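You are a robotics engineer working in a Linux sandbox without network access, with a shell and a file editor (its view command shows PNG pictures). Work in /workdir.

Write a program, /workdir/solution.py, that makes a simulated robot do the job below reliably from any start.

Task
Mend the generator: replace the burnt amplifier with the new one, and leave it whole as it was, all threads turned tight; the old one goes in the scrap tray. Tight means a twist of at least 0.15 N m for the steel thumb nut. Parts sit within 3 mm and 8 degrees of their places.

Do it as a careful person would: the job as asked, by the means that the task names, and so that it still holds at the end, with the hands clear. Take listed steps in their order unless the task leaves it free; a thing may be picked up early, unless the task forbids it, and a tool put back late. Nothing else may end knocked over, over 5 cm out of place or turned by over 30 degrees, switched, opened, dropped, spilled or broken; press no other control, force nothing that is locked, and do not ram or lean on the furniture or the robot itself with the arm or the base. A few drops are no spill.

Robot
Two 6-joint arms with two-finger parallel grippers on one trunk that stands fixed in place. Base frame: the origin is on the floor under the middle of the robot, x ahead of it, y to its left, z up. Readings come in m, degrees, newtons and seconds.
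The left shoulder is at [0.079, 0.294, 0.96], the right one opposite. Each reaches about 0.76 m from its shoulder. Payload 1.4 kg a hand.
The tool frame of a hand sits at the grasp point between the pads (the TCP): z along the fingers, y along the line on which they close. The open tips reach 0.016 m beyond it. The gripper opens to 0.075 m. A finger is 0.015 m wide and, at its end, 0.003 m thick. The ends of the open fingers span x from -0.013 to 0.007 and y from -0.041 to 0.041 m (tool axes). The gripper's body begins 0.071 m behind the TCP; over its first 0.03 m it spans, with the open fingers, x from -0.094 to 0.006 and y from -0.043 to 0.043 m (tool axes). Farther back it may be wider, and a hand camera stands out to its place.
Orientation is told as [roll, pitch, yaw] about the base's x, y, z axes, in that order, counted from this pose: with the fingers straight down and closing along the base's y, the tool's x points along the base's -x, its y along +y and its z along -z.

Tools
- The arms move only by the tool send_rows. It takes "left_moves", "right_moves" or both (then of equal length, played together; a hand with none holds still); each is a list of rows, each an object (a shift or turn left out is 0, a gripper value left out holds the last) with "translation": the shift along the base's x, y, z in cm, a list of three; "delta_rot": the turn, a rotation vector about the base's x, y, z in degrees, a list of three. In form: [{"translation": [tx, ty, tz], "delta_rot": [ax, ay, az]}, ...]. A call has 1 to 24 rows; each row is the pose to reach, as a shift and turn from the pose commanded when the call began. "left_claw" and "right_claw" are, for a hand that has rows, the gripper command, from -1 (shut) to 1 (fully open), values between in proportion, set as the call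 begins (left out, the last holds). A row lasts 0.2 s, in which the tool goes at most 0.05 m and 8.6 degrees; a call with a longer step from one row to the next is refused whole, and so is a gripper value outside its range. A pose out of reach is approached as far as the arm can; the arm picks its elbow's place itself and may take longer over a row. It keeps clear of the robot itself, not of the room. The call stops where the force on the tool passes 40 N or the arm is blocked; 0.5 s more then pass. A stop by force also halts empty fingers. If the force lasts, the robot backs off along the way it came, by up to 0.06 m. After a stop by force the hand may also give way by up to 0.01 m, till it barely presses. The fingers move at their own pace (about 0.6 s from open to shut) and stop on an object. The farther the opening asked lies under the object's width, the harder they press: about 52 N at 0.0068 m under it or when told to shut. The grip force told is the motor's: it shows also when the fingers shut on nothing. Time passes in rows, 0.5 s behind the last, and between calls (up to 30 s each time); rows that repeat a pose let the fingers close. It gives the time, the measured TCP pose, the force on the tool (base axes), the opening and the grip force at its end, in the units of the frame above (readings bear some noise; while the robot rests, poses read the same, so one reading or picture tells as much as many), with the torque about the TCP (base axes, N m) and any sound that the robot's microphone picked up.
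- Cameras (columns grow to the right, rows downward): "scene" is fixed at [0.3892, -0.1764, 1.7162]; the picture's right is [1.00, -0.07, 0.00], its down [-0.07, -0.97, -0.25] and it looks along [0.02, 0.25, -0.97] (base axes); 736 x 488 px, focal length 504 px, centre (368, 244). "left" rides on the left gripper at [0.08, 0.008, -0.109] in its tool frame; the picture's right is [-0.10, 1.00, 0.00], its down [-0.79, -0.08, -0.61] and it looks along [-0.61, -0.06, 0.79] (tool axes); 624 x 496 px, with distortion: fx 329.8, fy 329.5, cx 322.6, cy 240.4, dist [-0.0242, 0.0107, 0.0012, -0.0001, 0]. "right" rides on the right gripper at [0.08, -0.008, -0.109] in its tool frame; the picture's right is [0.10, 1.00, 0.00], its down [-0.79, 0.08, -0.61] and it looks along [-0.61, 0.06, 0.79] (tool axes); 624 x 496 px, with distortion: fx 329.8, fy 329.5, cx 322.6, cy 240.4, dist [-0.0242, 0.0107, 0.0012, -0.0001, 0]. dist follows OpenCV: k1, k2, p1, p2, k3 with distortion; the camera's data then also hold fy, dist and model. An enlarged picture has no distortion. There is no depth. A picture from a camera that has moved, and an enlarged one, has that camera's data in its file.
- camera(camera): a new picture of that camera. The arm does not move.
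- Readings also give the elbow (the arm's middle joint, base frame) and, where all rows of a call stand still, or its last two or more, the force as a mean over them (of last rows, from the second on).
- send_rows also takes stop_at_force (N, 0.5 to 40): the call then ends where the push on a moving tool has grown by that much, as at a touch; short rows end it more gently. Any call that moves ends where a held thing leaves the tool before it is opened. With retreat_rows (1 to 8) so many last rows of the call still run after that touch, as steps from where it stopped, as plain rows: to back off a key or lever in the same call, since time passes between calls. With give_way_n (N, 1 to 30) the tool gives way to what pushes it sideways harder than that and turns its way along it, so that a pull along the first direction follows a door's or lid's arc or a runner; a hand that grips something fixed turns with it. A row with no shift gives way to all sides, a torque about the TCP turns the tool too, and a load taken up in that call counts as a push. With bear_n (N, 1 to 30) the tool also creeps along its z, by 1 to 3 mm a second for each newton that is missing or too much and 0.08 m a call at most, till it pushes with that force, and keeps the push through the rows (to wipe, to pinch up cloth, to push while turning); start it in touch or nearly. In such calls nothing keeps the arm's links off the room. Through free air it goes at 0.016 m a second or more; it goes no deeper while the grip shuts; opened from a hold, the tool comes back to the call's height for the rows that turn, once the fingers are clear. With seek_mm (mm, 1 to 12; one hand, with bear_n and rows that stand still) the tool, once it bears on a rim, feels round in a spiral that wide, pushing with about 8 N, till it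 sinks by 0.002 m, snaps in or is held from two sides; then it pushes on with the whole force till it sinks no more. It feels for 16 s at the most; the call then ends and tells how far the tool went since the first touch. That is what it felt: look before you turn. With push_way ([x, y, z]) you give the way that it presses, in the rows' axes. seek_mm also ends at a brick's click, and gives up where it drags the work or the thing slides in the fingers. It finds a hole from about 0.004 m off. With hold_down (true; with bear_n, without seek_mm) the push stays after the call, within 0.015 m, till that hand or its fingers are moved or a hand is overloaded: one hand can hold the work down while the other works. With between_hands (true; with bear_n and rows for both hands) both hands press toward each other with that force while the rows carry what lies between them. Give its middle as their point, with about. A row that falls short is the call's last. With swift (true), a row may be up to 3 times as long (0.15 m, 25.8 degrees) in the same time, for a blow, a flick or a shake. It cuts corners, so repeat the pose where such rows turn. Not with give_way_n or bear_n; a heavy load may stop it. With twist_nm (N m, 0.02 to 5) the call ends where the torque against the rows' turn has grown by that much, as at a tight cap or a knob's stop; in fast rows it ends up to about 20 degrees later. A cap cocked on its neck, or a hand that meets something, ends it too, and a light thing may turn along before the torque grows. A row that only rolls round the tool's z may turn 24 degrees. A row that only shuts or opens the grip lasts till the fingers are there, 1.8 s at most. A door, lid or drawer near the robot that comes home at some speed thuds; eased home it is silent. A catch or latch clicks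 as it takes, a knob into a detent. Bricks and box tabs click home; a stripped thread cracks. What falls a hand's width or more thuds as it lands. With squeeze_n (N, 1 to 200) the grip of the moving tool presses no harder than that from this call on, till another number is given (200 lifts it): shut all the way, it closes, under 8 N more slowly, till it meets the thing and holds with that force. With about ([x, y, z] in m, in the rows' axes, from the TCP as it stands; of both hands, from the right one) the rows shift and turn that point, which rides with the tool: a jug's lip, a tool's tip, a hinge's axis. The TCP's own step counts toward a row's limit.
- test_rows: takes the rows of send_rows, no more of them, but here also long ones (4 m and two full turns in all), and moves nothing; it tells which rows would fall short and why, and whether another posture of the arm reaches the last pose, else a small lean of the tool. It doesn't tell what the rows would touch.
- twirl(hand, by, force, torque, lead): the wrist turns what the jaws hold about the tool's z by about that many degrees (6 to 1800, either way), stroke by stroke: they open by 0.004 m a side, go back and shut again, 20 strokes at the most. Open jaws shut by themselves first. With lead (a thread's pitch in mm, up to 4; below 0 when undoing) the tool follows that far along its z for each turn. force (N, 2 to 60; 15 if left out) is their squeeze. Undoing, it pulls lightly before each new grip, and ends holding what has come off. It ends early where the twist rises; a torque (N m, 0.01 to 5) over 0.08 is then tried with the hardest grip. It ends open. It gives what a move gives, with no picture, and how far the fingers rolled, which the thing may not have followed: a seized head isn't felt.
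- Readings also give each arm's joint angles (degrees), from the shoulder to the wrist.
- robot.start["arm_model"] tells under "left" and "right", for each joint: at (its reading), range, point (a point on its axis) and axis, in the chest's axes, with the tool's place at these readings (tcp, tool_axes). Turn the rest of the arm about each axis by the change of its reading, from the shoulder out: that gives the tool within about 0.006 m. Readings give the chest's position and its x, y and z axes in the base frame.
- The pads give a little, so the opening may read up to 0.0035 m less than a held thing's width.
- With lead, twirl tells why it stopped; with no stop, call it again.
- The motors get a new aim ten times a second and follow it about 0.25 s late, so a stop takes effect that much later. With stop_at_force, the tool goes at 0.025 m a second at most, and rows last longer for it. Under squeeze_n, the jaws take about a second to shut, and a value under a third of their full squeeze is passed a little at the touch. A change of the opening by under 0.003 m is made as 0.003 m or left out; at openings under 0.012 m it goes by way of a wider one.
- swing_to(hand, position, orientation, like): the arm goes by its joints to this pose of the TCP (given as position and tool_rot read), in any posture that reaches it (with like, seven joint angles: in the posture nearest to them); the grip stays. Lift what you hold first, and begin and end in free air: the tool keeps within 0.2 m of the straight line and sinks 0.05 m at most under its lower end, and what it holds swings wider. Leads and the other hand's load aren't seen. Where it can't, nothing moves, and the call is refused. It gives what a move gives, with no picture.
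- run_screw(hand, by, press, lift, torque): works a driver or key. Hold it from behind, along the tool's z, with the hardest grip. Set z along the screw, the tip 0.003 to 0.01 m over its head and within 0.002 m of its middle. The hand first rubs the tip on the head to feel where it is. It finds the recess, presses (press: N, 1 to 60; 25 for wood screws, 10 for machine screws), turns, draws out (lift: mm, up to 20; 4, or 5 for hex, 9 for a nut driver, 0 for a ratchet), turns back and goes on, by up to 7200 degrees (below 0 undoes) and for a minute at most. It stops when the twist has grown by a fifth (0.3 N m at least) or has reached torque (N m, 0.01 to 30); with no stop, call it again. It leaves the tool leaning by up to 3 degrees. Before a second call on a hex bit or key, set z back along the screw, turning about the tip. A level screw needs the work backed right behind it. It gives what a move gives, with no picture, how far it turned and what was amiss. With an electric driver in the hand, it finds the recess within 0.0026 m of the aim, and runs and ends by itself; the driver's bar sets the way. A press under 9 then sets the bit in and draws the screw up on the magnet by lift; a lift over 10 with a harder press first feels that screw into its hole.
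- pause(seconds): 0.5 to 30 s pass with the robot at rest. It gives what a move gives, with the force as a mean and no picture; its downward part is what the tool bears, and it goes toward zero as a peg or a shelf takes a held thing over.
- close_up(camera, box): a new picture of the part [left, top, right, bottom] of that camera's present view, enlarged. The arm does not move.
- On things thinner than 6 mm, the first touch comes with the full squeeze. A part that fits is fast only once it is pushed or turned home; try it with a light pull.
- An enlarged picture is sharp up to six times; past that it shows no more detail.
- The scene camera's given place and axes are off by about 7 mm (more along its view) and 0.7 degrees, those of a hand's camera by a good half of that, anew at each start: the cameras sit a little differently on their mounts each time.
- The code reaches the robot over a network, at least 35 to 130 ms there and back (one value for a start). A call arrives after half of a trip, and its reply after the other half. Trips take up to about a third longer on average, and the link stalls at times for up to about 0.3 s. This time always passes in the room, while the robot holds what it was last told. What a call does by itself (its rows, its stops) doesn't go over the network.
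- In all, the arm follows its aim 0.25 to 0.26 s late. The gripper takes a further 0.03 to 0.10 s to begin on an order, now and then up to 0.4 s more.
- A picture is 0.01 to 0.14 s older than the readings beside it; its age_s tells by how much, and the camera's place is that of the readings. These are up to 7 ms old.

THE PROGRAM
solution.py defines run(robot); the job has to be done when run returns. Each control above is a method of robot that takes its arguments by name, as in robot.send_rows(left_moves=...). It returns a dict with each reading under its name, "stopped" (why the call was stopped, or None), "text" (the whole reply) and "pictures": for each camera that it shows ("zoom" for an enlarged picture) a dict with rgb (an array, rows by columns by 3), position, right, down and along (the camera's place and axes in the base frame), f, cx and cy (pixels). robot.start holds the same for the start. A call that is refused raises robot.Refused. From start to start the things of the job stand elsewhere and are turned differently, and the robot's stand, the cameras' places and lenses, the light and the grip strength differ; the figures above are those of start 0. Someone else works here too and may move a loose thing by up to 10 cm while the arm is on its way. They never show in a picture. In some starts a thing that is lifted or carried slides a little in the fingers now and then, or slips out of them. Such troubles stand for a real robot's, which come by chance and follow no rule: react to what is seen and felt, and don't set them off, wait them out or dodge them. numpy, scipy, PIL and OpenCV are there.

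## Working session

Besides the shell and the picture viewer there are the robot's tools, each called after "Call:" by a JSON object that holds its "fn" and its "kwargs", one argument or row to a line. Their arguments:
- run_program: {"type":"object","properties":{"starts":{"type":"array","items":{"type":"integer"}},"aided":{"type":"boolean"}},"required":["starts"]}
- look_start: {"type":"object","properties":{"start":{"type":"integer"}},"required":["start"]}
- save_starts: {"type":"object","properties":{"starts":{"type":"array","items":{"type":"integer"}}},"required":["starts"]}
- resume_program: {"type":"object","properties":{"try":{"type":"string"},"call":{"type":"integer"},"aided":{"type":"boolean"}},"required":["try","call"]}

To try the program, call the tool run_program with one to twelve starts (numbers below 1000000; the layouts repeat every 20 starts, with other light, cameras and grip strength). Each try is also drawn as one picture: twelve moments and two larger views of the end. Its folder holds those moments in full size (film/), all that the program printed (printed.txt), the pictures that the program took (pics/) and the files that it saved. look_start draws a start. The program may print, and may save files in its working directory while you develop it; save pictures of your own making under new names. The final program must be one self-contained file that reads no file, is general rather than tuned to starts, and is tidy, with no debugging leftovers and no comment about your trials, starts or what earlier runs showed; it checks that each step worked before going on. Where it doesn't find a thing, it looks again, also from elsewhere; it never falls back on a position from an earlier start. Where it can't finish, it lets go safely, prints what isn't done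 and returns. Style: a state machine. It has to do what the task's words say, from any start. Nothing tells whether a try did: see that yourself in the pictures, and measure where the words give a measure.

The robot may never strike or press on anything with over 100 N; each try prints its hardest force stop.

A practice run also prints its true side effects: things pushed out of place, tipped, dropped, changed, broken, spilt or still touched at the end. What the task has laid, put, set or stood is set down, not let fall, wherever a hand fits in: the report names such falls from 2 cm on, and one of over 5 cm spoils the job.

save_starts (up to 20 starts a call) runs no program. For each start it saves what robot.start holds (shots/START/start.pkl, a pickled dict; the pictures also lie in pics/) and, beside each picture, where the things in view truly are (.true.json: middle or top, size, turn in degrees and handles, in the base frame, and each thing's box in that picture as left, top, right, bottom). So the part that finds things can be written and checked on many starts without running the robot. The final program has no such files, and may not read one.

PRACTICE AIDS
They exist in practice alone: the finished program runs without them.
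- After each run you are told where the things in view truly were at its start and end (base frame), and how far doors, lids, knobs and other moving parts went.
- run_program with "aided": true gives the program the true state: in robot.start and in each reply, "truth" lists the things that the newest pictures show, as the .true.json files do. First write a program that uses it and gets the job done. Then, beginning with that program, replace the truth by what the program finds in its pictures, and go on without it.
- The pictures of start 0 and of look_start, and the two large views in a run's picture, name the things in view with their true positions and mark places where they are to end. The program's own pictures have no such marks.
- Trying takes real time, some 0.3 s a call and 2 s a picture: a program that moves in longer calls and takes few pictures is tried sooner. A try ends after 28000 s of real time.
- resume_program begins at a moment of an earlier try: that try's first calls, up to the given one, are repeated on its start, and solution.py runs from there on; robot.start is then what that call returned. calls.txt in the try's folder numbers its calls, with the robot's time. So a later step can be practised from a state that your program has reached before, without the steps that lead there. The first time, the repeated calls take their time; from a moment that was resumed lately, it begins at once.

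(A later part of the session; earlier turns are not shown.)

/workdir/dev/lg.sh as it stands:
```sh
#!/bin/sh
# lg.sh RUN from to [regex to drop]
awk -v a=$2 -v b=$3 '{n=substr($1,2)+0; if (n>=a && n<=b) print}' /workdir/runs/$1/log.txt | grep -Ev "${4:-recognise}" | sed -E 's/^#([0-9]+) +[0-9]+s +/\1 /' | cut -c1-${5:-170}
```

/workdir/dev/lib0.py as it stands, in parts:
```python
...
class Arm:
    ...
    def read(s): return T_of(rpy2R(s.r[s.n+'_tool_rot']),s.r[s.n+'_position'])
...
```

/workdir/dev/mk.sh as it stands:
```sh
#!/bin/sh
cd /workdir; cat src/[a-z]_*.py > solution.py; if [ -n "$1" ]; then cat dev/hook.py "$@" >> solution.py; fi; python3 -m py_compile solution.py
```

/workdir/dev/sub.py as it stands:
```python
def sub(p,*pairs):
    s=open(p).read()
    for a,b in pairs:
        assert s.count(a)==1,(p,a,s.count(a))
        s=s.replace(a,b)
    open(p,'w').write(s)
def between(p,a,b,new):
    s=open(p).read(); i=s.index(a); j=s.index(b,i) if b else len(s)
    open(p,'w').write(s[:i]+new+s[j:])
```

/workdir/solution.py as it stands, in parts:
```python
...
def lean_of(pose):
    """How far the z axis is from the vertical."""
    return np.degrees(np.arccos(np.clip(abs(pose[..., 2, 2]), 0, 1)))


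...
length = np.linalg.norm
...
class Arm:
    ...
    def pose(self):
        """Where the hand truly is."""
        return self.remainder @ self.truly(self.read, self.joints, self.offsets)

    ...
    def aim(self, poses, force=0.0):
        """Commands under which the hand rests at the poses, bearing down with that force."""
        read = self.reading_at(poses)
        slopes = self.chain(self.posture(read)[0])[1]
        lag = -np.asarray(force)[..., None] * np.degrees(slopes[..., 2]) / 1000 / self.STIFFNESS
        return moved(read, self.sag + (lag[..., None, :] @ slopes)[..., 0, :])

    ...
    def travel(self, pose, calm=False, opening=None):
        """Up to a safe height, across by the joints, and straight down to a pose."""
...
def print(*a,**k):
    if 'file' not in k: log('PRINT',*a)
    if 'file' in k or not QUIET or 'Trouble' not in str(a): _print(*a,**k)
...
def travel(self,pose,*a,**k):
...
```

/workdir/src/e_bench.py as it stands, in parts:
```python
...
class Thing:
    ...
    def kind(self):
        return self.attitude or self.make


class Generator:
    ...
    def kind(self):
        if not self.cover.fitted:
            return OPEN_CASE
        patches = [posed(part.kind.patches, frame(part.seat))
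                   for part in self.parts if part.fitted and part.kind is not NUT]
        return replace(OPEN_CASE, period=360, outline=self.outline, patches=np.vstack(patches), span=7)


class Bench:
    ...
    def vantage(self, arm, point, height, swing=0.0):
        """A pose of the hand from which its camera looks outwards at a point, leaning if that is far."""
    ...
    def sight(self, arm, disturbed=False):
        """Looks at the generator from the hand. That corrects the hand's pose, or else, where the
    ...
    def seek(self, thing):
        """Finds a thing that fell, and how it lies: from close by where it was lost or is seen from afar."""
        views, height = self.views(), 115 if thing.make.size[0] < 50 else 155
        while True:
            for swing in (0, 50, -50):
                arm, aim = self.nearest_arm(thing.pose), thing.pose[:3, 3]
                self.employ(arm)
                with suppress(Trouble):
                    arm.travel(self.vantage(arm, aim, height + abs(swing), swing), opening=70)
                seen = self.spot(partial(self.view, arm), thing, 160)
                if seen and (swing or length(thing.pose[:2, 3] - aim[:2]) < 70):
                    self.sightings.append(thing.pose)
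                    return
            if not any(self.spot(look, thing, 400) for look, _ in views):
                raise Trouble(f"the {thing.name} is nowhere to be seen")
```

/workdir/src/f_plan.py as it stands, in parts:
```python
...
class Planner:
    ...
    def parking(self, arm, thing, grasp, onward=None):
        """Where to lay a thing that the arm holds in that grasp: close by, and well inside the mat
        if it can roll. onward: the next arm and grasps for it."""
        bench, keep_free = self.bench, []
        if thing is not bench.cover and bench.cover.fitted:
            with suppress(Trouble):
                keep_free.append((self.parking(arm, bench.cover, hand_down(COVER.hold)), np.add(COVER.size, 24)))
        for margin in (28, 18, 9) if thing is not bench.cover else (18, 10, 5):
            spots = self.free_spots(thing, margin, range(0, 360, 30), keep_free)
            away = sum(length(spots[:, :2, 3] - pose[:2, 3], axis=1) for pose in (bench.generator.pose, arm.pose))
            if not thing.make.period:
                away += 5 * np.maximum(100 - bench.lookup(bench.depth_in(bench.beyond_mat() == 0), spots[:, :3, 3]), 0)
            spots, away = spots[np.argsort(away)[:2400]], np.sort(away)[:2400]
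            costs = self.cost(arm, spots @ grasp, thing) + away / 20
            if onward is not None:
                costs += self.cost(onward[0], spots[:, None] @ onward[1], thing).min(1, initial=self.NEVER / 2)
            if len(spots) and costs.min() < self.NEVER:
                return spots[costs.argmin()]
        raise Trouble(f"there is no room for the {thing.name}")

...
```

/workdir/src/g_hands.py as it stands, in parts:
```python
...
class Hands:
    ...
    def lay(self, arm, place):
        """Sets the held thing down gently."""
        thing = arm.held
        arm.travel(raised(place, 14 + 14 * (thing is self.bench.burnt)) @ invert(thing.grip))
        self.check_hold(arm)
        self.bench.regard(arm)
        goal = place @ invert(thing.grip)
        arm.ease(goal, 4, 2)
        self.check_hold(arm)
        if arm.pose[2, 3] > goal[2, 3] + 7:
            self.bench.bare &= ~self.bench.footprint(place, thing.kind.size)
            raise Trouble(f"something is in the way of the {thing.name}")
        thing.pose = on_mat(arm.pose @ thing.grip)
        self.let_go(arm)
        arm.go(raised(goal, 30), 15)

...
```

View /workdir/view/m.png

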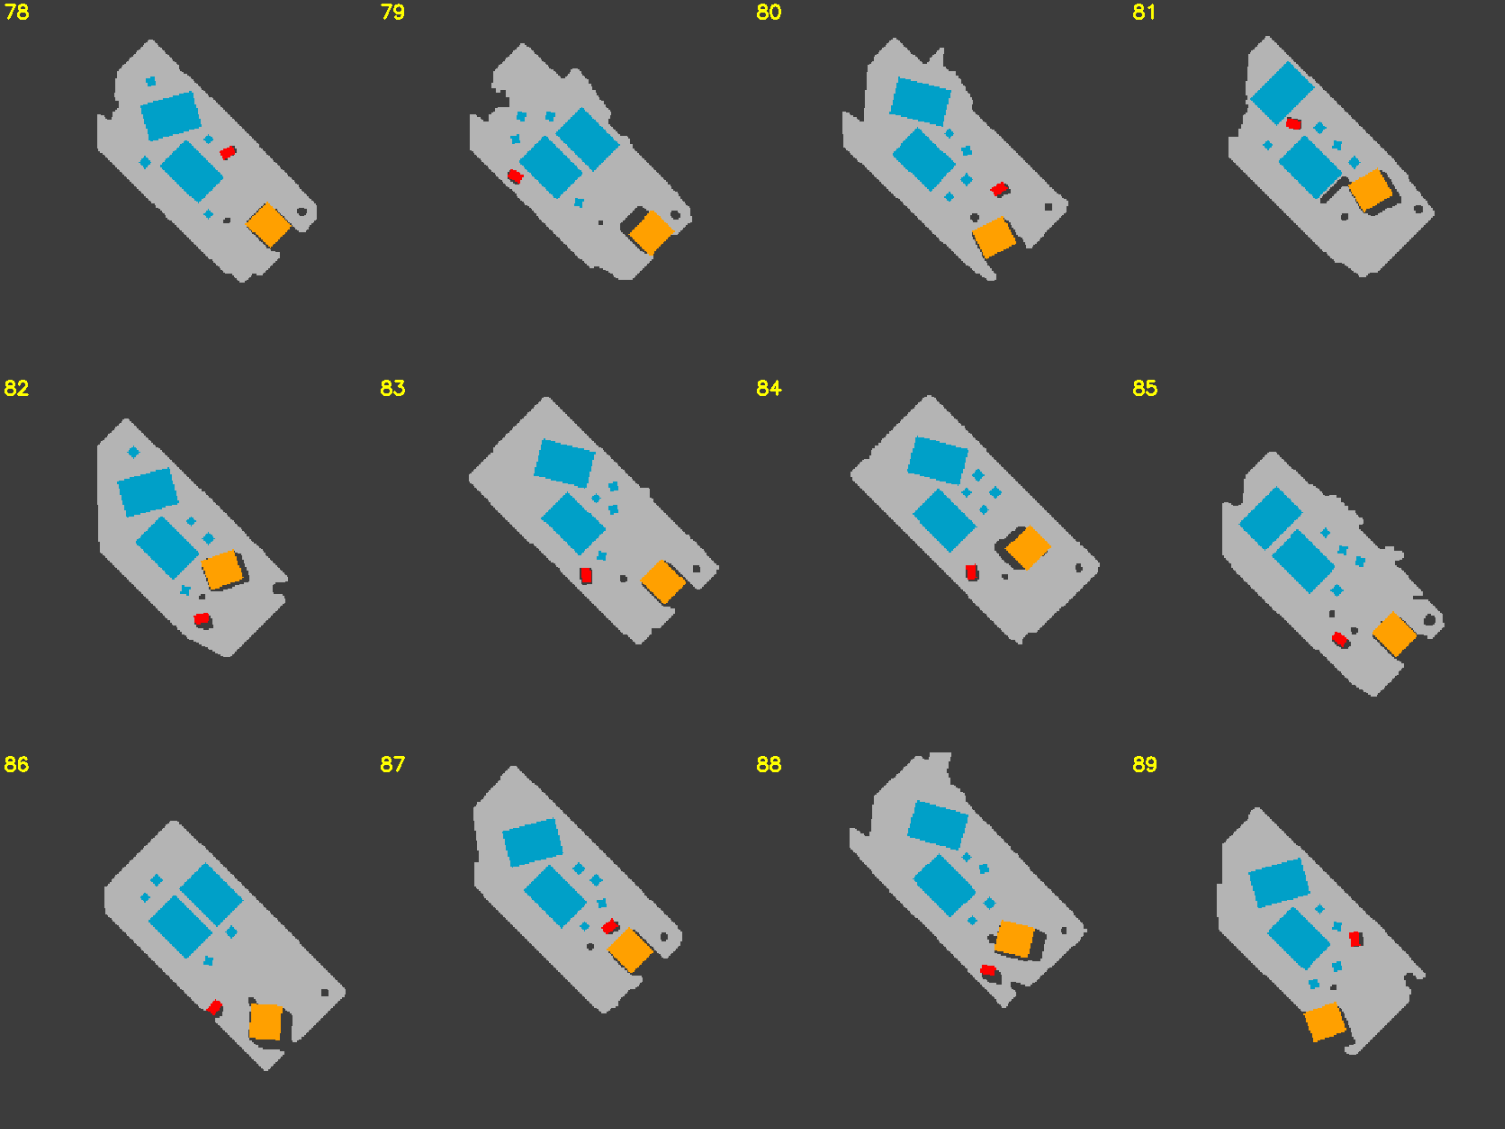

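```bash
cd /workdir && dev/lg.sh 037_start88 113 185 'recognise|seek|=====|rescue|taking|take |measure' | head -40; dev/lg.sh 037_start78 385 406 'recognise|seek|=====|rescue|taking|take |measure';  dev/lg.sh 037_start82 262 340 'recognise|seek|=====|rescue|take ' | head -40
```

```text
113 free left nut fallen True fitted False G[-80 -14   0]y153l0
122 SPOT left nut 160 True 180 [-56.3 -19.3  40.3] l1 TRUTH [([-55, -24, 46], 190, 180), ([56, 24, 46], 2, 0)]
127 shut_on: hand[-67.1 -14.   59.7] y-14 l42 F[ 0.4 -0.4 -0.4] Mz-0.03 op23.2 part[  2.1 -44.6   0.7] tilt[-0.3 -0.4] y46.1
127 tipping: tip84 hand G[-236  172   30]y150l42
127 lay L G[-219  163   17]y160l84
130 regard: True m=0.97 s=0.76 grip[ 3.6  0.2 23.1] tilt[-38.8  -2.4] moved[-0.4  0.6 -1.3 -0.7  0.1 -2.4]
131 PRINT Trouble in 'undo the nuts': something is in the way of the left nut.
131 lay L G[-72 154   0]y120l0
134 regard: True m=0.89 s=0.76 grip[ 3.5  0.2 23.2] tilt[-38.7  -2.4] moved[ 0.1  0.  -0.   0.1 -0.2  0. ]
137 free left nut fallen True fitted False G[-75 151   0]y120l0
140 SPOT left nut 160 True 180 [-76.8 149.7   2.8] l2 TRUTH [([-77, 143, 7], -106, 180), ([56, 24, 46], 2, 0)]
145 shut_on: hand[-83.  143.8  21.1] y46 l42 F[-0.5 -0.5  0.3] Mz-0.02 op23.5
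145 tipping: tip84 hand G[-257  126   25]y150l42
145 lay L G[-241  117   12]y150l84
148 regard: True m=0.93 s=0.78 grip[ 5.3 -0.1 22.2] tilt[-38.2   0.3] moved[ 0.2 -0.1 -0.6  0.2  0.   0.3]
149 PRINT Trouble in 'undo the nuts': something is in the way of the left nut.
149 lay L G[-61 143   0]y60l0
152 regard: True m=0.93 s=0.79 grip[ 5.3 -0.3 22.1] tilt[-38.2   0.6] moved[-0.1 -0.1  0.  -0.3 -0.1 -0. ]
155 free left nut fallen True fitted False G[-64 140   0]y60l0
158 SPOT left nut 160 True 180 [-65.7 138.7   1.9] l1 TRUTH [([-67, 132, 7], -92, 180), ([56, 24, 46], 2, 0)]
164 shut_on: hand[-71.8 133.4  20.6] y46 l43 F[-1.   0.3  0.2] Mz0.01 op23.7
164 tipping: tip84 hand G[-280  171   24]y150l42
164 lay L G[-265  162   12]y150l84
167 regard: True m=0.96 s=0.78 grip[ 5.7 -0.  21.4] tilt[-38.6  -0.1] moved[ 0.1 -0.2 -0.6 -0.3 -0.1 -0.1]
168 PRINT Trouble in 'undo the nuts': something is in the way of the left nut.
168 lay L G[-61 143   0]y60l0
171 regard: True m=0.92 s=0.78 grip[ 5.6 -0.1 21.5] tilt[-38.5   0.1] moved[ 0.1 -0.1  0.  -0.2 -0.2  0. ]
174 free left nut fallen True fitted False G[-65 140   0]y60l0
177 SPOT left nut 160 True 180 [-65.1 139.    0.6] l1 TRUTH [([-67, 131, 7], -78, 180), ([56, 24, 46], 2, 0)]
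182 shut_on: hand[-71.6 132.6  20.3] y46 l42 F[ 0.3  0.8 -0.9] Mz0.01 op23.5
182 tipping: tip84 hand G[72 98 24]y150l42
182 lay L G[88 89 12]y150l84
185 regard: True m=0.96 s=0.77 grip[ 5.4 -0.1 21.4] tilt[-38.4  -0.3] moved[ 0.1 -0.1 -0.4 -0.1  0.  -0.3]
387 shut_on: hand[ 96.9 108.6  20.1] y-29 l42 F[-1.9  1.2  1.6] Mz-0.02 op39.8
387 tipping: tip77 hand G[135  23  25]y-90l42
387 lay L G[135  44  10]y90l77
389 regard: True m=0.61 s=0.83 grip[ 4.3  1.5 26. ] tilt[-31.4  -3.9] moved[ 0.3 -1.8 -1.5  5.3  6.9 -6.3]
390 PRINT Trouble in 'plug in the new amplifier': something is in the way of the new amplifier.
390 lay L G[-47 108   0]y-150l0
393 regard: False m=0.55 s=0.81 grip[ 4.3  1.5 26. ] tilt[-31.4  -3.9] moved[ 0.3 -0.8  0.9 -3.6 -0.4 -0. ]
396 free new amplifier fallen True fitted False G[-53 102   0]y-150l0
406 SPOT new amplifier 160 True 90 [-9.1 20.8 10.8] l53 TRUTH [([-52, 86, 13], -46, 95)]
268 SPOT burnt amplifier 160 True 90 [-227.1  123.8   -1.2] l4 TRUTH [([-224, 115, 13], -90, 95)]
268 taking: left yaw180 lean7
268 taking: left yaw180 lean7
268 taking: left yaw180 lean7
270 measure: burnt amplifier True m=0.70 s=1.00 G[-228.8  122.4    0.1    6.4    0.5 -177.7] d[-2.2  0.2  1.4]
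274 measure: burnt amplifier True m=0.72 s=1.00 G[-228.4  121.9    0.2    6.4    0.3 -177.7] d[-0.  -0.6  0. ]
275 shut_on: hand[-229.1  121.9   24. ] y2 l3 F[-0.5 -0.3 -0.2] Mz-0.04 op38.9
275 tipping: tip0 hand G[-230  122   24]y0l7
275 lay L G[-231  122    0]y-180l0
277 regard: True m=0.71 s=0.85 grip[-1.8  0.  23.7] tilt[ 7.  -0.2] moved[-0.1  0.1  0.1  0.1 -0.1 -0.1]
290 SPOT burnt amplifier 160 True 90 [-228.7  125.8   -4.2] l8 TRUTH [([-225, 113, 13], -91, 95)]
290 taking: left yaw-179 lean10
290 taking: left yaw-179 lean10
290 taking: left yaw-179 lean10
292 measure: burnt amplifier True m=0.39 s=1.00 G[-223.5  121.8  -11.3   -8.3    1.5  175.7] d[ 0.9 -6.5 -7.1]
294 ease: miss[-0.7 -0.6 -6.2] sag[ 0.7 -0.4 -1.9 -0.2 -0.1 -0. ] F[ 0.4 -0.3  7.2]
295 ease: miss[-0.7 -0.4 -6.1] sag[ 0.4 -0.6 -4.4 -0.4 -0.2 -0.1] F[-0.6 -1.6  8.4]
296 ease: miss[-0.8 -0.5 -5.9] sag[-0.  -0.9 -6.7 -0.5 -0.2 -0.1] F[ 1.1 -2.1 10.4]
297 measure: burnt amplifier True m=0.76 s=0.98 G[-229.3  121.    -1.2    6.3   -0.5 -179.7] d[-4.7  3.5 10.1]
297 PRINT Trouble in 'lay the burnt amplifier in the scrap tray': the fingers did not get round the burnt amplifier.
307 SPOT burnt amplifier 160 True 90 [-229.2  126.2   -3.8] l9 TRUTH [([-226, 114, 13], -91, 95)]
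307 taking: left yaw-179 lean10
307 taking: left yaw-179 lean10
307 taking: left yaw-179 lean10
309 measure: burnt amplifier True m=0.49 s=1.00 G[-230.   125.4    0.9    7.     1.  -179.3] d[-1.1  0.   4.7]
310 ease: miss[0.1 0.2 6. ] sag[ 0.  -0.8 -4.3 -0.4 -0.2  0. ] F[1.6 0.1 0.6]
311 ease: miss[1.7 1.  4.5] sag[ 0.9 -0.3 -2.6 -0.3 -0.2  0.1] F[ 1.   0.4 -0.4]
313 measure: burnt amplifier True m=0.76 s=0.98 G[-230.6  120.8   -0.1    6.2   -0.1 -179.5] d[-3.6 -2.9 -1. ]
315 shut_on: hand[-230.4  122.8   25.1] y1 l8 F[-0.2  0.4  0.7] Mz0.00 op40.3
315 tipping: tip0 hand G[-229  122   24]y0l7
315 lay L G[-231  122    0]y-180l0
317 regard: False m=0.53 s=0.93 grip[-1.5 -0.  24.5] tilt[7. 0.] moved[-0.6 -0.8 -1.6  1.3  0.3 -3.7]
330 SPOT burnt amplifier 160 True 90 [-228.2  126.4   -3.9] l8 TRUTH [([-224, 115, 13], -93, 95)]
330 taking: left yaw-179 lean10
330 taking: left yaw-179 lean10
330 taking: left yaw-179 lean10
332 measure: burnt amplifier True m=0.48 s=1.00 G[-231.3  122.9    6.    10.3   10.4 -177.8] d[-4.6 -0.3  9.9]
335 measure: burnt amplifier True m=0.51 s=1.00 G[-228.9  124.     0.3   -9.3   -4.2  177.6] d[ 2.4 -0.9 -5.7]
335 PRINT Trouble in 'lay the burnt amplifier in the scrap tray': the fingers did not get round the burnt amplifier.
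```

```bash
cd /workdir && cat > /tmp/e5.py <<'E'
exec(open('/workdir/dev/sub.py').read())
sub('src/f_plan.py',
('''        bench, keep_free = self.bench, []
''','''        bench, keep_free = self.bench, [(thing.pose, thing.kind.size)] * bool(thing.kind.tilt)
'''))
sub('src/g_hands.py',('goal[2, 3] + 7:','goal[2, 3] + 7 + lean_of(goal) / 8:'))
sub('src/e_bench.py',
('''                    arm.travel(self.vantage(arm, aim, height + abs(swing), swing), opening=70)
''','''                    arm.travel(self.vantage(arm, aim, height + abs(swing), swing), opening=70)
                    if thing is not self.cover and length(aim[:2] - self.generator.pose[:2, 3]) < 110:
                        self.sight(arm)
'''))
E
python3 /tmp/e5.py; cat dev/y1.py; dev/mk.sh dev/y1.py; python3 -c "
src=open('solution.py').read()
g={'__name__':'s'}
exec(compile(src,'solution.py','exec'),g); print('ok', 'run' in g)"; awk 'length>120{print FILENAME": "FNR}' src/*.py
```

```text
Job.ATTEMPTS=4
ok True
```

Call:
{"fn": "run_program", "kwargs": {
  "starts": [90,91,92,93,94,95,96,97,98,99,100,101]
}}

```text
start 90: the program ran to its end; ended at 223 s after 106 calls; force stops 0; side effects: none; picture: runs/038_start90/film.png
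truly, at the start (base frame, m): generator cover middle [0.407, 0.018, 0.79], turned -45.0 degrees; amplifier middle [0.537, 0.067, 0.756], turned 171.0 degrees; steel thumb nut middle [0.385, 0.078, 0.792], turned -45.0 degrees; steel thumb nut middle [0.467, -0.004, 0.792], turned -45.0 degrees; ribbed knob middle [0.366, 0.019, 0.794], turned -45.0 degrees; ribbed knob middle [0.408, -0.023, 0.794], turned -45.0 degrees; scrap tray top [0.615, -0.134, 0.75], turned 135.0 degrees; generator case middle [0.407, 0.018, 0.771], turned -45.0 degrees; repair work board middle [0.421, 0.032, 0.747], turned -45.0 degrees; scrap tray middle [0.615, -0.134, 0.758], turned -45.0 degrees; generator leaflet middle [0.677, 0.208, 0.873], turned -45.0 degrees; folded club t-shirt middle [0.232, 0.496, 0.771], turned -44.0 degrees
truly, at the end (base frame, m): generator cover middle [0.376, 0.035, 0.79], turned -49.0 degrees; amplifier middle [0.537, 0.067, 0.756], turned 171.0 degrees; steel thumb nut middle [0.359, 0.097, 0.792], turned -49.0 degrees; steel thumb nut middle [0.436, 0.01, 0.792], turned -49.0 degrees; ribbed knob middle [0.442, 0.109, 0.754], turned -47.0 degrees; ribbed knob middle [0.375, -0.006, 0.794], turned -48.0 degrees; scrap tray top [0.615, -0.134, 0.75], turned 135.0 degrees; folded club t-shirt middle [0.232, 0.496, 0.771], turned -44.0 degrees; folded club t-shirt middle [0.235, 0.506, 0.75], turned -46.0 degrees
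Trouble in 'pull off the knobs': the volume knob does not come off.
Trouble in 'pull off the knobs': the volume knob does not come off.
Trouble in 'pull off the knobs': the volume knob does not come off.
Trouble in 'pull off the knobs': the volume knob does not come off.
Not done: pull off the knobs; undo the nuts; lift off the cover; lay the burnt amplifier in the scrap tray; plug in the new amplifier; put the cover on; turn the nuts on tight; push the knobs on; put the generator back in its place.

start 91: the program ran to its end; ended at 1115 s after 544 calls; force stops 0; side effects: none; picture: runs/038_start91/film.png
truly, at the start (base frame, m): generator cover middle [0.477, 0.159, 0.79], turned -45.0 degrees; amplifier middle [0.45, 0.311, 0.756], turned -21.0 degrees; steel thumb nut middle [0.456, 0.22, 0.792], turned -45.0 degrees; steel thumb nut middle [0.538, 0.138, 0.792], turned -45.0 degrees; ribbed knob middle [0.436, 0.161, 0.794], turned -45.0 degrees; ribbed knob middle [0.479, 0.118, 0.794], turned -45.0 degrees; scrap tray top [0.662, 0.045, 0.75], turned 46.0 degrees; generator case middle [0.477, 0.159, 0.771], turned -45.0 degrees; repair work board middle [0.491, 0.173, 0.747], turned -45.0 degrees; folded club t-shirt middle [0.302, 0.638, 0.771], turned -44.0 degrees; generator leaflet middle [0.714, 0.388, 0.873], turned -49.0 degrees; folded club t-shirt middle [0.305, 0.647, 0.75], turned -46.0 degrees
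truly, at the end (base frame, m): generator cover middle [0.483, 0.16, 0.79], turned -47.0 degrees; steel thumb nut middle [0.464, 0.222, 0.792], turned 140.0 degrees; steel thumb nut middle [0.543, 0.137, 0.792], turned -60.0 degrees; ribbed knob middle [0.442, 0.163, 0.794], turned -46.0 degrees; ribbed knob middle [0.483, 0.119, 0.794], turned -40.0 degrees; burnt amplifier middle [0.658, 0.05, 0.76], turned -42.0 degrees; scrap tray top [0.662, 0.045, 0.75], turned 46.0 degrees; folded club t-shirt middle [0.302, 0.638, 0.771], turned -44.0 degrees; folded club t-shirt middle [0.305, 0.647, 0.75], turned -46.0 degrees
Trouble in 'undo the nuts': the left arm does not reach that far.
The generator is mended.

start 92: the program ran to its end; ended at 430 s after 180 calls; force stops 0; side effects: none; picture: runs/038_start92/film.png
truly, at the start (base frame, m): generator cover middle [0.407, 0.088, 0.79], turned -45.0 degrees; amplifier middle [0.547, 0.011, 0.756], turned -57.0 degrees; steel thumb nut middle [0.385, 0.149, 0.792], turned -45.0 degrees; steel thumb nut middle [0.467, 0.067, 0.792], turned -45.0 degrees; ribbed knob middle [0.366, 0.09, 0.794], turned -45.0 degrees; ribbed knob middle [0.408, 0.047, 0.794], turned -45.0 degrees; scrap tray top [0.566, -0.117, 0.75], turned 25.0 degrees; generator case middle [0.407, 0.088, 0.771], turned -45.0 degrees; repair work board middle [0.421, 0.103, 0.747], turned -45.0 degrees; scrap tray middle [0.566, -0.117, 0.758], turned -155.0 degrees; generator leaflet middle [0.619, 0.343, 0.873], turned -51.0 degrees
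truly, at the end (base frame, m): generator cover middle [0.406, 0.087, 0.79], turned -46.0 degrees; amplifier middle [0.547, 0.011, 0.756], turned -57.0 degrees; steel thumb nut middle [0.514, 0.125, 0.753], turned 99.0 degrees; steel thumb nut middle [0.493, 0.038, 0.753], turned -51.0 degrees; ribbed knob middle [0.467, 0.171, 0.754], turned -45.0 degrees; ribbed knob middle [0.452, -0.033, 0.754], turned 75.0 degrees; scrap tray top [0.566, -0.117, 0.75], turned 25.0 degrees; folded club t-shirt middle [0.232, 0.567, 0.771], turned -44.0 degrees; folded club t-shirt middle [0.235, 0.576, 0.75], turned -46.0 degrees; generator leaflet middle [0.619, 0.343, 0.873], turned -51.0 degrees
Trouble in 'undo the nuts': the fingers missed the right nut.
Trouble in 'undo the nuts': the fingers missed the right nut.
Trouble in 'undo the nuts': the fingers missed the right nut.
Trouble in 'undo the nuts': the fingers missed the right nut.
Not done: undo the nuts; lift off the cover; lay the burnt amplifier in the scrap tray; plug in the new amplifier; put the cover on; turn the nuts on tight; push the knobs on; put the generator back in its place.

start 93: the program ran to its end; ended at 1218 s after 596 calls; force stops 0; side effects: none; picture: runs/038_start93/film.png
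truly, at the start (base frame, m): generator cover middle [0.442, 0.124, 0.79], turned -45.0 degrees; amplifier middle [0.313, 0.11, 0.756], turned 93.0 degrees; steel thumb nut middle [0.421, 0.185, 0.792], turned -45.0 degrees; steel thumb nut middle [0.503, 0.103, 0.792], turned -45.0 degrees; ribbed knob middle [0.401, 0.125, 0.794], turned -45.0 degrees; ribbed knob middle [0.443, 0.083, 0.794], turned -45.0 degrees; scrap tray top [0.651, -0.028, 0.75], turned 135.0 degrees; generator case middle [0.442, 0.124, 0.771], turned -45.0 degrees; repair work board middle [0.456, 0.138, 0.747], turned -45.0 degrees; generator leaflet middle [0.659, 0.345, 0.873], turned -41.0 degrees; folded club t-shirt middle [0.267, 0.602, 0.771], turned -44.0 degrees; folded club t-shirt middle [0.27, 0.612, 0.75], turned -46.0 degrees; scrap tray middle [0.651, -0.028, 0.758], turned -45.0 degrees
truly, at the end (base frame, m): generator cover middle [0.441, 0.124, 0.79], turned -46.0 degrees; steel thumb nut middle [0.421, 0.184, 0.792], turned -29.0 degrees; steel thumb nut middle [0.502, 0.101, 0.792], turned -28.0 degrees; ribbed knob middle [0.401, 0.125, 0.794], turned -46.0 degrees; ribbed knob middle [0.443, 0.082, 0.794], turned -46.0 degrees; burnt amplifier middle [0.631, -0.01, 0.76], turned 135.0 degrees; scrap tray top [0.649, -0.027, 0.75], turned 135.0 degrees; folded club t-shirt middle [0.267, 0.602, 0.771], turned -44.0 degrees; folded club t-shirt middle [0.27, 0.612, 0.75], turned -46.0 degrees; generator case middle [0.442, 0.123, 0.771], turned -46.0 degrees
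Trouble in 'lay the burnt amplifier in the scrap tray': something is in the way of the burnt amplifier.
Trouble in 'lay the burnt amplifier in the scrap tray': the burnt amplifier cannot be held as needed.
The generator is mended.

start 94: the program ran to its end; ended at 1028 s after 485 calls; force stops 0; side effects: none; picture: runs/038_start94/film.png
truly, at the start (base frame, m): generator cover middle [0.301, 0.124, 0.79], turned -45.0 degrees; amplifier middle [0.43, -0.061, 0.756], turned 115.0 degrees; steel thumb nut middle [0.279, 0.185, 0.792], turned -45.0 degrees; steel thumb nut middle [0.361, 0.103, 0.792], turned -45.0 degrees; ribbed knob middle [0.26, 0.125, 0.794], turned -45.0 degrees; ribbed knob middle [0.302, 0.083, 0.794], turned -45.0 degrees; scrap tray top [0.472, 0.087, 0.75], turned 61.0 degrees; generator case middle [0.301, 0.124, 0.771], turned -45.0 degrees; repair work board middle [0.315, 0.138, 0.747], turned -45.0 degrees; scrap tray middle [0.472, 0.087, 0.758], turned -119.0 degrees; generator leaflet middle [0.553, 0.35, 0.873], turned -56.0 degrees; folded club t-shirt middle [0.125, 0.602, 0.771], turned -44.0 degrees; folded club t-shirt middle [0.128, 0.612, 0.75], turned -46.0 degrees
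truly, at the end (base frame, m): generator cover middle [0.299, 0.121, 0.79], turned -46.0 degrees; steel thumb nut middle [0.278, 0.182, 0.792], turned 148.0 degrees; steel thumb nut middle [0.359, 0.099, 0.792], turned -15.0 degrees; ribbed knob middle [0.258, 0.123, 0.794], turned -46.0 degrees; ribbed knob middle [0.3, 0.08, 0.794], turned -45.0 degrees; burnt amplifier middle [0.473, 0.088, 0.76], turned 61.0 degrees; scrap tray top [0.472, 0.087, 0.75], turned 62.0 degrees; folded club t-shirt middle [0.125, 0.602, 0.771], turned -44.0 degrees; folded club t-shirt middle [0.128, 0.612, 0.75], turned -46.0 degrees; generator leaflet middle [0.553, 0.35, 0.873], turned -56.0 degrees; repair work board middle [0.315, 0.138, 0.747], turned -45.0 degrees; generator case middle [0.299, 0.121, 0.771], turned -46.0 degrees
The generator is mended.

start 95: the program ran to its end; ended at 1137 s after 551 calls; force stops 0; side effects: none; picture: runs/038_start95/film.png
truly, at the start (base frame, m): generator cover middle [0.407, 0.088, 0.79], turned -45.0 degrees; amplifier middle [0.543, 0.113, 0.756], turned 109.0 degrees; steel thumb nut middle [0.385, 0.149, 0.792], turned -45.0 degrees; steel thumb nut middle [0.467, 0.067, 0.792], turned -45.0 degrees; ribbed knob middle [0.366, 0.09, 0.794], turned -45.0 degrees; ribbed knob middle [0.408, 0.047, 0.794], turned -45.0 degrees; scrap tray top [0.615, -0.064, 0.75], turned 135.0 degrees; generator case middle [0.407, 0.088, 0.771], turned -45.0 degrees; repair work board middle [0.421, 0.103, 0.747], turned -45.0 degrees; generator leaflet middle [0.652, 0.261, 0.873], turned -46.0 degrees; folded club t-shirt middle [0.232, 0.567, 0.771], turned -44.0 degrees; folded club t-shirt middle [0.235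, 0.576, 0.75], turned -46.0 degrees; scrap tray middle [0.615, -0.064, 0.758], turned -45.0 degrees
truly, at the end (base frame, m): generator cover middle [0.413, 0.084, 0.79], turned -45.0 degrees; steel thumb nut middle [0.392, 0.146, 0.792], turned -17.0 degrees; steel thumb nut middle [0.473, 0.063, 0.792], turned 130.0 degrees; ribbed knob middle [0.371, 0.087, 0.794], turned -44.0 degrees; ribbed knob middle [0.414, 0.044, 0.794], turned -45.0 degrees; burnt amplifier middle [0.606, -0.071, 0.76], turned -165.0 degrees; scrap tray top [0.615, -0.064, 0.75], turned 135.0 degrees; folded club t-shirt middle [0.232, 0.567, 0.771], turned -44.0 degrees; folded club t-shirt middle [0.235, 0.576, 0.75], turned -46.0 degrees
The generator is mended.

start 96: the program ran to its end; ended at 1084 s after 510 calls; force stops 0; side effects: none; picture: runs/038_start96/film.png
truly, at the start (base frame, m): generator cover middle [0.477, 0.018, 0.79], turned -45.0 degrees; amplifier middle [0.431, 0.157, 0.756], turned -29.0 degrees; steel thumb nut middle [0.456, 0.078, 0.792], turned -45.0 degrees; steel thumb nut middle [0.538, -0.004, 0.792], turned -45.0 degrees; ribbed knob middle [0.436, 0.019, 0.794], turned -45.0 degrees; ribbed knob middle [0.479, -0.023, 0.794], turned -45.0 degrees; scrap tray top [0.635, -0.041, 0.75], turned -4.0 degrees; generator case middle [0.477, 0.018, 0.771], turned -45.0 degrees; repair work board middle [0.491, 0.032, 0.747], turned -45.0 degrees; folded club t-shirt middle [0.302, 0.496, 0.771], turned -44.0 degrees; generator leaflet middle [0.668, 0.26, 0.873], turned -44.0 degrees; folded club t-shirt middle [0.305, 0.506, 0.75], turned -46.0 degrees; scrap tray middle [0.635, -0.041, 0.758], turned 176.0 degrees
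truly, at the end (base frame, m): generator cover middle [0.482, 0.02, 0.79], turned -45.0 degrees; steel thumb nut middle [0.461, 0.082, 0.792], turned -21.0 degrees; steel thumb nut middle [0.543, 0.0, 0.792], turned -42.0 degrees; ribbed knob middle [0.441, 0.022, 0.794], turned -42.0 degrees; ribbed knob middle [0.484, -0.02, 0.794], turned -45.0 degrees; burnt amplifier middle [0.63, -0.036, 0.76], turned -35.0 degrees; scrap tray top [0.635, -0.041, 0.75], turned -4.0 degrees; folded club t-shirt middle [0.302, 0.496, 0.771], turned -44.0 degrees; folded club t-shirt middle [0.305, 0.506, 0.75], turned -46.0 degrees
The generator is mended.

start 97: the program ran to its end; ended at 1322 s after 611 calls; force stops 0; side effects: none; picture: runs/038_start97/film.png
truly, at the start (base frame, m): generator cover middle [0.301, 0.124, 0.79], turned -45.0 degrees; amplifier middle [0.351, 0.216, 0.756], turned -50.0 degrees; steel thumb nut middle [0.279, 0.185, 0.792], turned -45.0 degrees; steel thumb nut middle [0.361, 0.103, 0.792], turned -45.0 degrees; ribbed knob middle [0.26, 0.125, 0.794], turned -45.0 degrees; ribbed knob middle [0.302, 0.083, 0.794], turned -45.0 degrees; scrap tray top [0.337, -0.087, 0.75], turned 119.0 degrees; scrap tray middle [0.337, -0.087, 0.758], turned -61.0 degrees; generator case middle [0.301, 0.124, 0.771], turned -45.0 degrees; repair work board middle [0.315, 0.138, 0.747], turned -45.0 degrees; generator leaflet middle [0.483, 0.409, 0.873], turned -50.0 degrees
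truly, at the end (base frame, m): generator cover middle [0.301, 0.124, 0.79], turned -46.0 degrees; steel thumb nut middle [0.281, 0.185, 0.792], turned 44.0 degrees; steel thumb nut middle [0.361, 0.101, 0.792], turned 79.0 degrees; ribbed knob middle [0.26, 0.126, 0.794], turned -46.0 degrees; ribbed knob middle [0.301, 0.083, 0.794], turned -47.0 degrees; burnt amplifier middle [0.332, -0.078, 0.76], turned -30.0 degrees; scrap tray top [0.337, -0.087, 0.75], turned 119.0 degrees; folded club t-shirt middle [0.125, 0.602, 0.771], turned -44.0 degrees; folded club t-shirt middle [0.128, 0.612, 0.75], turned -46.0 degrees; generator leaflet middle [0.483, 0.409, 0.873], turned -50.0 degrees; generator case middle [0.301, 0.124, 0.771], turned -46.0 degrees; repair work board middle [0.315, 0.138, 0.747], turned -45.0 degrees
Trouble in 'undo the nuts': the left nut does not come off.
The generator is mended.

start 98: the program ran to its end; ended at 718 s after 350 calls; force stops 0; side effects: none; picture: runs/038_start98/film.png
truly, at the start (base frame, m): generator cover middle [0.407, 0.088, 0.79], turned -45.0 degrees; amplifier middle [0.506, 0.14, 0.756], turned -153.0 degrees; steel thumb nut middle [0.385, 0.149, 0.792], turned -45.0 degrees; steel thumb nut middle [0.467, 0.067, 0.792], turned -45.0 degrees; ribbed knob middle [0.366, 0.09, 0.794], turned -45.0 degrees; ribbed knob middle [0.408, 0.047, 0.794], turned -45.0 degrees; scrap tray top [0.615, -0.064, 0.75], turned 135.0 degrees; generator case middle [0.407, 0.088, 0.771], turned -45.0 degrees; repair work board middle [0.421, 0.103, 0.747], turned -45.0 degrees; scrap tray middle [0.615, -0.064, 0.758], turned -45.0 degrees; generator leaflet middle [0.661, 0.303, 0.873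], turned -48.0 degrees
truly, at the end (base frame, m): generator cover middle [0.362, 0.242, 0.754], turned 14.0 degrees; amplifier middle [0.506, 0.14, 0.756], turned -153.0 degrees; steel thumb nut middle [0.248, 0.148, 0.753], turned 11.0 degrees; steel thumb nut middle [0.504, 0.206, 0.753], turned -22.0 degrees; ribbed knob middle [0.452, 0.178, 0.754], turned -45.0 degrees; ribbed knob middle [0.36, 0.004, 0.754], turned -44.0 degrees; burnt amplifier middle [0.303, 0.351, 0.756], turned 19.0 degrees; scrap tray top [0.615, -0.064, 0.75], turned 135.0 degrees; folded club t-shirt middle [0.232, 0.567, 0.771], turned -44.0 degrees; folded club t-shirt middle [0.235, 0.576, 0.75], turned -46.0 degrees
Trouble in 'lay the burnt amplifier in the scrap tray': the burnt amplifier cannot be held as needed.
Trouble in 'lay the burnt amplifier in the scrap tray': the burnt amplifier cannot be held as needed.
Trouble in 'lay the burnt amplifier in the scrap tray': the burnt amplifier cannot be held as needed.
Trouble in 'lay the burnt amplifier in the scrap tray': the left arm stopped: stopped in row 9 (left hand): the held thing left the tool; the commanded pose is now the measured one.
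Not done: lay the burnt amplifier in the scrap tray; plug in the new amplifier; put the cover on; turn the nuts on tight; push the knobs on; put the generator back in its place.

start 99: the program ran to its end; ended at 1039 s after 495 calls; force stops 0; side effects: none; picture: runs/038_start99/film.png
truly, at the start (base frame, m): generator cover middle [0.407, 0.088, 0.79], turned -45.0 degrees; amplifier middle [0.266, 0.081, 0.756], turned 150.0 degrees; steel thumb nut middle [0.385, 0.149, 0.792], turned -45.0 degrees; steel thumb nut middle [0.467, 0.067, 0.792], turned -45.0 degrees; ribbed knob middle [0.366, 0.09, 0.794], turned -45.0 degrees; ribbed knob middle [0.408, 0.047, 0.794], turned -45.0 degrees; scrap tray top [0.615, -0.064, 0.75], turned 135.0 degrees; generator case middle [0.407, 0.088, 0.771], turned -45.0 degrees; repair work board middle [0.421, 0.103, 0.747], turned -45.0 degrees; generator leaflet middle [0.626, 0.329, 0.873], turned -54.0 degrees; folded club t-shirt middle [0.232, 0.567, 0.771], turned -44.0 degrees; scrap tray middle [0.615, -0.064, 0.758], turned -45.0 degrees; folded club t-shirt middle [0.235, 0.576, 0.75], turned -46.0 degrees
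truly, at the end (base frame, m): generator cover middle [0.413, 0.092, 0.79], turned -46.0 degrees; steel thumb nut middle [0.393, 0.153, 0.792], turned -7.0 degrees; steel thumb nut middle [0.473, 0.07, 0.792], turned 151.0 degrees; ribbed knob middle [0.372, 0.094, 0.794], turned -46.0 degrees; ribbed knob middle [0.414, 0.051, 0.794], turned -46.0 degrees; burnt amplifier middle [0.603, -0.068, 0.76], turned 15.0 degrees; scrap tray top [0.615, -0.064, 0.75], turned 135.0 degrees; folded club t-shirt middle [0.232, 0.567, 0.771], turned -44.0 degrees; folded club t-shirt middle [0.235, 0.576, 0.75], turned -46.0 degrees
The generator is mended.

start 100: the program ran to its end; ended at 1290 s after 612 calls; force stops 0; side effects: none; picture: runs/038_start100/film.png
truly, at the start (base frame, m): generator cover middle [0.407, 0.088, 0.79], turned -45.0 degrees; amplifier middle [0.575, 0.026, 0.756], turned -145.0 degrees; steel thumb nut middle [0.385, 0.149, 0.792], turned -45.0 degrees; steel thumb nut middle [0.467, 0.067, 0.792], turned -45.0 degrees; ribbed knob middle [0.366, 0.09, 0.794], turned -45.0 degrees; ribbed knob middle [0.408, 0.047, 0.794], turned -45.0 degrees; scrap tray top [0.557, -0.109, 0.75], turned -154.0 degrees; generator case middle [0.407, 0.088, 0.771], turned -45.0 degrees; repair work board middle [0.421, 0.103, 0.747], turned -45.0 degrees; scrap tray middle [0.557, -0.109, 0.758], turned 26.0 degrees; generator leaflet middle [0.643, 0.302, 0.873], turned -52.0 degrees
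truly, at the end (base frame, m): generator cover middle [0.412, 0.09, 0.79], turned -49.0 degrees; steel thumb nut middle [0.395, 0.152, 0.792], turned -22.0 degrees; steel thumb nut middle [0.47, 0.064, 0.792], turned 122.0 degrees; ribbed knob middle [0.37, 0.094, 0.794], turned -46.0 degrees; ribbed knob middle [0.41, 0.049, 0.794], turned -46.0 degrees; burnt amplifier middle [0.563, -0.114, 0.76], turned 171.0 degrees; scrap tray top [0.557, -0.109, 0.75], turned -154.0 degrees; folded club t-shirt middle [0.232, 0.567, 0.771], turned -44.0 degrees; folded club t-shirt middle [0.235, 0.576, 0.75], turned -46.0 degrees
Trouble in 'lay the burnt amplifier in the scrap tray': the burnt amplifier cannot be held as needed.
Trouble in 'lay the burnt amplifier in the scrap tray': the burnt amplifier has been moved.
The generator is mended.

start 101: the program ran to its end; ended at 944 s after 460 calls; force stops 0; side effects: none; picture: runs/038_start101/film.png
truly, at the start (base frame, m): generator cover middle [0.371, 0.124, 0.79], turned -45.0 degrees; amplifier middle [0.327, 0.243, 0.756], turned -16.0 degrees; steel thumb nut middle [0.35, 0.185, 0.792], turned -45.0 degrees; steel thumb nut middle [0.432, 0.103, 0.792], turned -45.0 degrees; ribbed knob middle [0.33, 0.125, 0.794], turned -45.0 degrees; ribbed knob middle [0.373, 0.083, 0.794], turned -45.0 degrees; scrap tray top [0.54, 0.059, 0.75], turned -150.0 degrees; generator case middle [0.371, 0.124, 0.771], turned -45.0 degrees; repair work board middle [0.385, 0.138, 0.747], turned -45.0 degrees; generator leaflet middle [0.53, 0.404, 0.873], turned -40.0 degrees; scrap tray middle [0.54, 0.059, 0.758], turned 30.0 degrees
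truly, at the end (base frame, m): generator cover middle [0.369, 0.122, 0.79], turned -46.0 degrees; steel thumb nut middle [0.35, 0.183, 0.792], turned 20.0 degrees; steel thumb nut middle [0.43, 0.099, 0.792], turned -8.0 degrees; ribbed knob middle [0.329, 0.124, 0.794], turned -46.0 degrees; ribbed knob middle [0.37, 0.081, 0.794], turned -46.0 degrees; burnt amplifier middle [0.54, 0.067, 0.76], turned 90.0 degrees; scrap tray top [0.54, 0.059, 0.75], turned -150.0 degrees; folded club t-shirt middle [0.196, 0.602, 0.771], turned -44.0 degrees; folded club t-shirt middle [0.199, 0.612, 0.75], turned -46.0 degrees; generator leaflet middle [0.53, 0.404, 0.873], turned -40.0 degrees; generator case middle [0.37, 0.122, 0.771], turned -47.0 degrees; repair work board middle [0.385, 0.138, 0.747], turned -45.0 degrees
The generator is mended.
```

```bash
cd /workdir; dev/lg.sh 038_start90 48 90 'recognise|taking: left yaw-15 lean0XX' 200 | head -50; echo; dev/lg.sh 038_start92 140 172 x^ 220 | head -40
```

```text
48 shut_on: hand[-0.3 13.8 57.6] y90 l0 F[-0.2  0.2 -0.1] Mz0.07 op46.7
55 generator moved [ 0.5 -0.2 -0.2]
55 ===== PULL_KNOBS
55 take pitch knob
55 taking: left yaw30 lean0
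55 taking: left yaw30 lean0
60 shut_on: hand[-30.2 -28.3  57.8] y30 l0 F[0.8 1.2 3.5] Mz-0.02 op20.5 part[-0.2 -0.3 -0.2] tilt[ 0.4 -0.1] y-0.1
60 pull_out L
61 !! heard: pop
61 lay L G[-1 92  0]y-0l0
63 regard: True m=1.00 s=1.00 grip[-0.6 -0.1 18.6] tilt[0.2 0. ] moved[ 0.4 -0.3 -0.7 -0.1 -0.2  0. ]
66 take volume knob
66 taking: left yaw-15 lean0
66 taking: left yaw-15 lean0
71 !! heard: pop
71 shut_on: hand[ 29.1 -28.   59.1] y-15 l0 F[-1.2  1.9  1.6] Mz0.00 op20.6 part[-0.5 -0.2  0.1] tilt[0.  0.2] y-0.3
71 pull_out L
72 !! heard: snap
73 PRINT Trouble in 'pull off the knobs': the volume knob does not come off.
73 ===== PULL_KNOBS
74 free volume knob fallen False fitted True G[ 30 -30   0]y-1l0
74 take volume knob
74 taking: left yaw-15 lean0
74 taking: left yaw-15 lean0
76 sight l surprise [ 1.6  3.3 -0.4  0.   0.1  1. ] 
83 shut_on: hand[ 30.5 -28.9  59.2] y-15 l0 F[ 1.5 -1.6  1.3] Mz-0.01 op20.5 part[-0.5 -0.5  0.3] tilt[ 0.1 -0.2] y-0.1
83 pull_out L
85 PRINT Trouble in 'pull off the knobs': the volume knob does not come off.
85 ===== PULL_KNOBS
86 free volume knob fallen False fitted True G[ 30 -30   0]y-0l0
86 take volume knob
86 taking: left yaw-15 lean0
86 taking: left yaw-15 lean0
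88 sight l surprise [ 1.1  3.6  0.2 -0.1 -0.1  1.1] 

143 stroke: 232 False rise4.4 hand[59.3 26.2 63.2] y128 l1 F[ 6.3 -3.3 -2.5] Mz-0.04 op23.6
145 sight l surprise [1.  3.  0.3 0.1 0.  1.1] 
146 ease: miss[-0.7 -0.5 -5.3] sag[ 1.7 -0.4 -0.5  0.1  0.2  0. ] F[-5.9  4.7 -0.4]
150 stroke: 232 False rise4.9 hand[67.3 28.9 68.5] y129 l1 F[ 2.2 -1.1  0. ] Mz-0.04 op24.0
155 PRINT Trouble in 'undo the nuts': the fingers missed the right nut.
155 ===== UNDO_NUTS
155 unscrew right nut
159 ease: miss[0.6 0.4 5.2] sag[ 1.4  0.1 -0.6  0.1  0.1  0.1] F[-0.2  0.4  0.2]
160 ease: miss[ 1.3 -0.6  4.5] sag[ 2.1 -0.2  1.3 -0.  -0.1  0.1] F[-0.7  0.5 -0.6]
164 PRINT Trouble in 'undo the nuts': the fingers missed the right nut.
164 ===== UNDO_NUTS
164 unscrew right nut
171 PRINT Trouble in 'undo the nuts': the fingers missed the right nut.
171 ===== UNDO_NUTS
171 unscrew right nut
```

```bash
cd /workdir && dev/lg.sh 038_start98 215 275 'recognise|measure' 160 | head -48; echo;  grep -n -B12 -A8 "in the way" runs/038_start93/log.txt | cut -c1-170 | sed -E 's/ +/ /g'
```

```text
215 inspect R scrap tray
224 take burnt amplifier .
224 taking: left yaw-0 lean0
225 inspect L burnt amplifier
228 taking: left yaw-0 lean0
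233 shut_on: hand[-230.1  123.1   27.3] y30 l0 F[-1.4  0.2  0.1] Mz0.03 op23.1
233 lay L G[-234  121    0]y30l0
235 regard: True m=0.83 s=1.00 grip[ 2.1 -0.  24.1] tilt[-1.8  0.6] moved[-2.2  0.5  2.2 -0.1  1.9 -0.1]
238 take burnt amplifier .
238 taking: left yaw-0 lean0
238 inspect L burnt amplifier
241 taking: left yaw-0 lean0
246 shut_on: hand[-229.9  123.7   27.5] y30 l0 F[-0.2  0.5  0.7] Mz0.00 op23.1
246 lay L G[-234  121    0]y30l0
248 regard: True m=0.96 s=0.90 grip[ 0.2  0.1 26.7] tilt[-0.1 -0.6] moved[ 0.3 -0.  -0.   0.5 -0.1  0. ]
251 take burnt amplifier .
251 taking: left yaw-0 lean0
251 inspect L burnt amplifier
254 taking: left yaw-0 lean0
259 shut_on: hand[-233.7  121.2   27.8] y30 l0 F[-0.4  0.7 -0.5] Mz-0.03 op23.1
259 lay L G[-234  121    0]y30l0
261 regard: True m=0.81 s=0.90 grip[ 2.5  0.1 24.4] tilt[-1.7 -0.1] moved[-2.1  0.7  2.7  0.5  1.7  0.1]
264 PRINT Trouble in 'lay the burnt amplifier in the scrap tray': the burnt amplifier cannot be held as needed.
264 ===== SCRAP_AMPLIFIER
265 inspect R scrap tray
274 take burnt amplifier .
274 taking: left yaw-0 lean0
275 inspect L burnt amplifier

58-#180 424s regard: True m=0.95 s=0.70 grip[ 2.8 -11.7 22.4] tilt[ 0.3 -0.3] moved[-0.6 0.7 0.2 0.4 -0.1 0.5]
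59-#183 430s ===== SCRAP_AMPLIFIER
60-#184 433s inspect R scrap tray
61-#187 438s measure: scrap tray True m=1.00 s=1.00 G[279.5 39.6 -2.3 -0.1 -0.1 -0.7] d[-4.8 3.1 -2.3]
62-#187 438s take burnt amplifier .
63-#187 438s taking: left yaw-0 lean0
64-#188 444s taking: left yaw-0 lean0
65-#194 455s shut_on: hand[-0.2 16.2 38.8] y-0 l0 F[-2.7 0.8 -0.1] Mz0.02 op23.0 part[-0.8 0.1 -0.2] tilt[0. 0.2] y-0.3
66-#194 455s pull_out L
67-#195 459s !! heard: pop
68-#195 459s lay L G[-141 -70 0]y0l0
69-#197 463s regard: True m=0.95 s=1.00 grip[ 0.5 -0.1 26.3] tilt[-0.2 -0.2] moved[ 0. -0.1 -0.1 0.3 0. 0.2]
70:#198 467s PRINT Trouble in 'lay the burnt amplifier in the scrap tray': something is in the way of the burnt amplifier.
71-#198 467s ===== SCRAP_AMPLIFIER
72-#198 467s lay L G[-263 57 0]y60l0
73-#200 471s regard: True m=0.90 s=1.00 grip[ 0.4 -0.1 26.4] tilt[-0.1 -0.1] moved[ 0.1 -0. -0.1 -0.1 -0.1 -0. ]
74-#203 478s free burnt amplifier fallen False fitted False G[-262 56 0]y60l0
75-#204 480s inspect R scrap tray
76-#207 485s measure: scrap tray True m=1.00 s=1.00 G[279.2 39.8 -2.3 -0.1 -0.1 -0.6] d[-3.7 3.9 -2.3]
77-#209 485s measure: burnt amplifier False m=0.11 s=1.00 G[252.1 71.2 3.2 -0. -0.1 -42.2] d[ 0.8 0.7 -0.8]
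78-#210 485s measure: burnt amplifier False m=0.12 s=1.00 G[304.5 72.2 4.9 -0.1 0.1 36. ] d[1.9 1.9 0.9]
```

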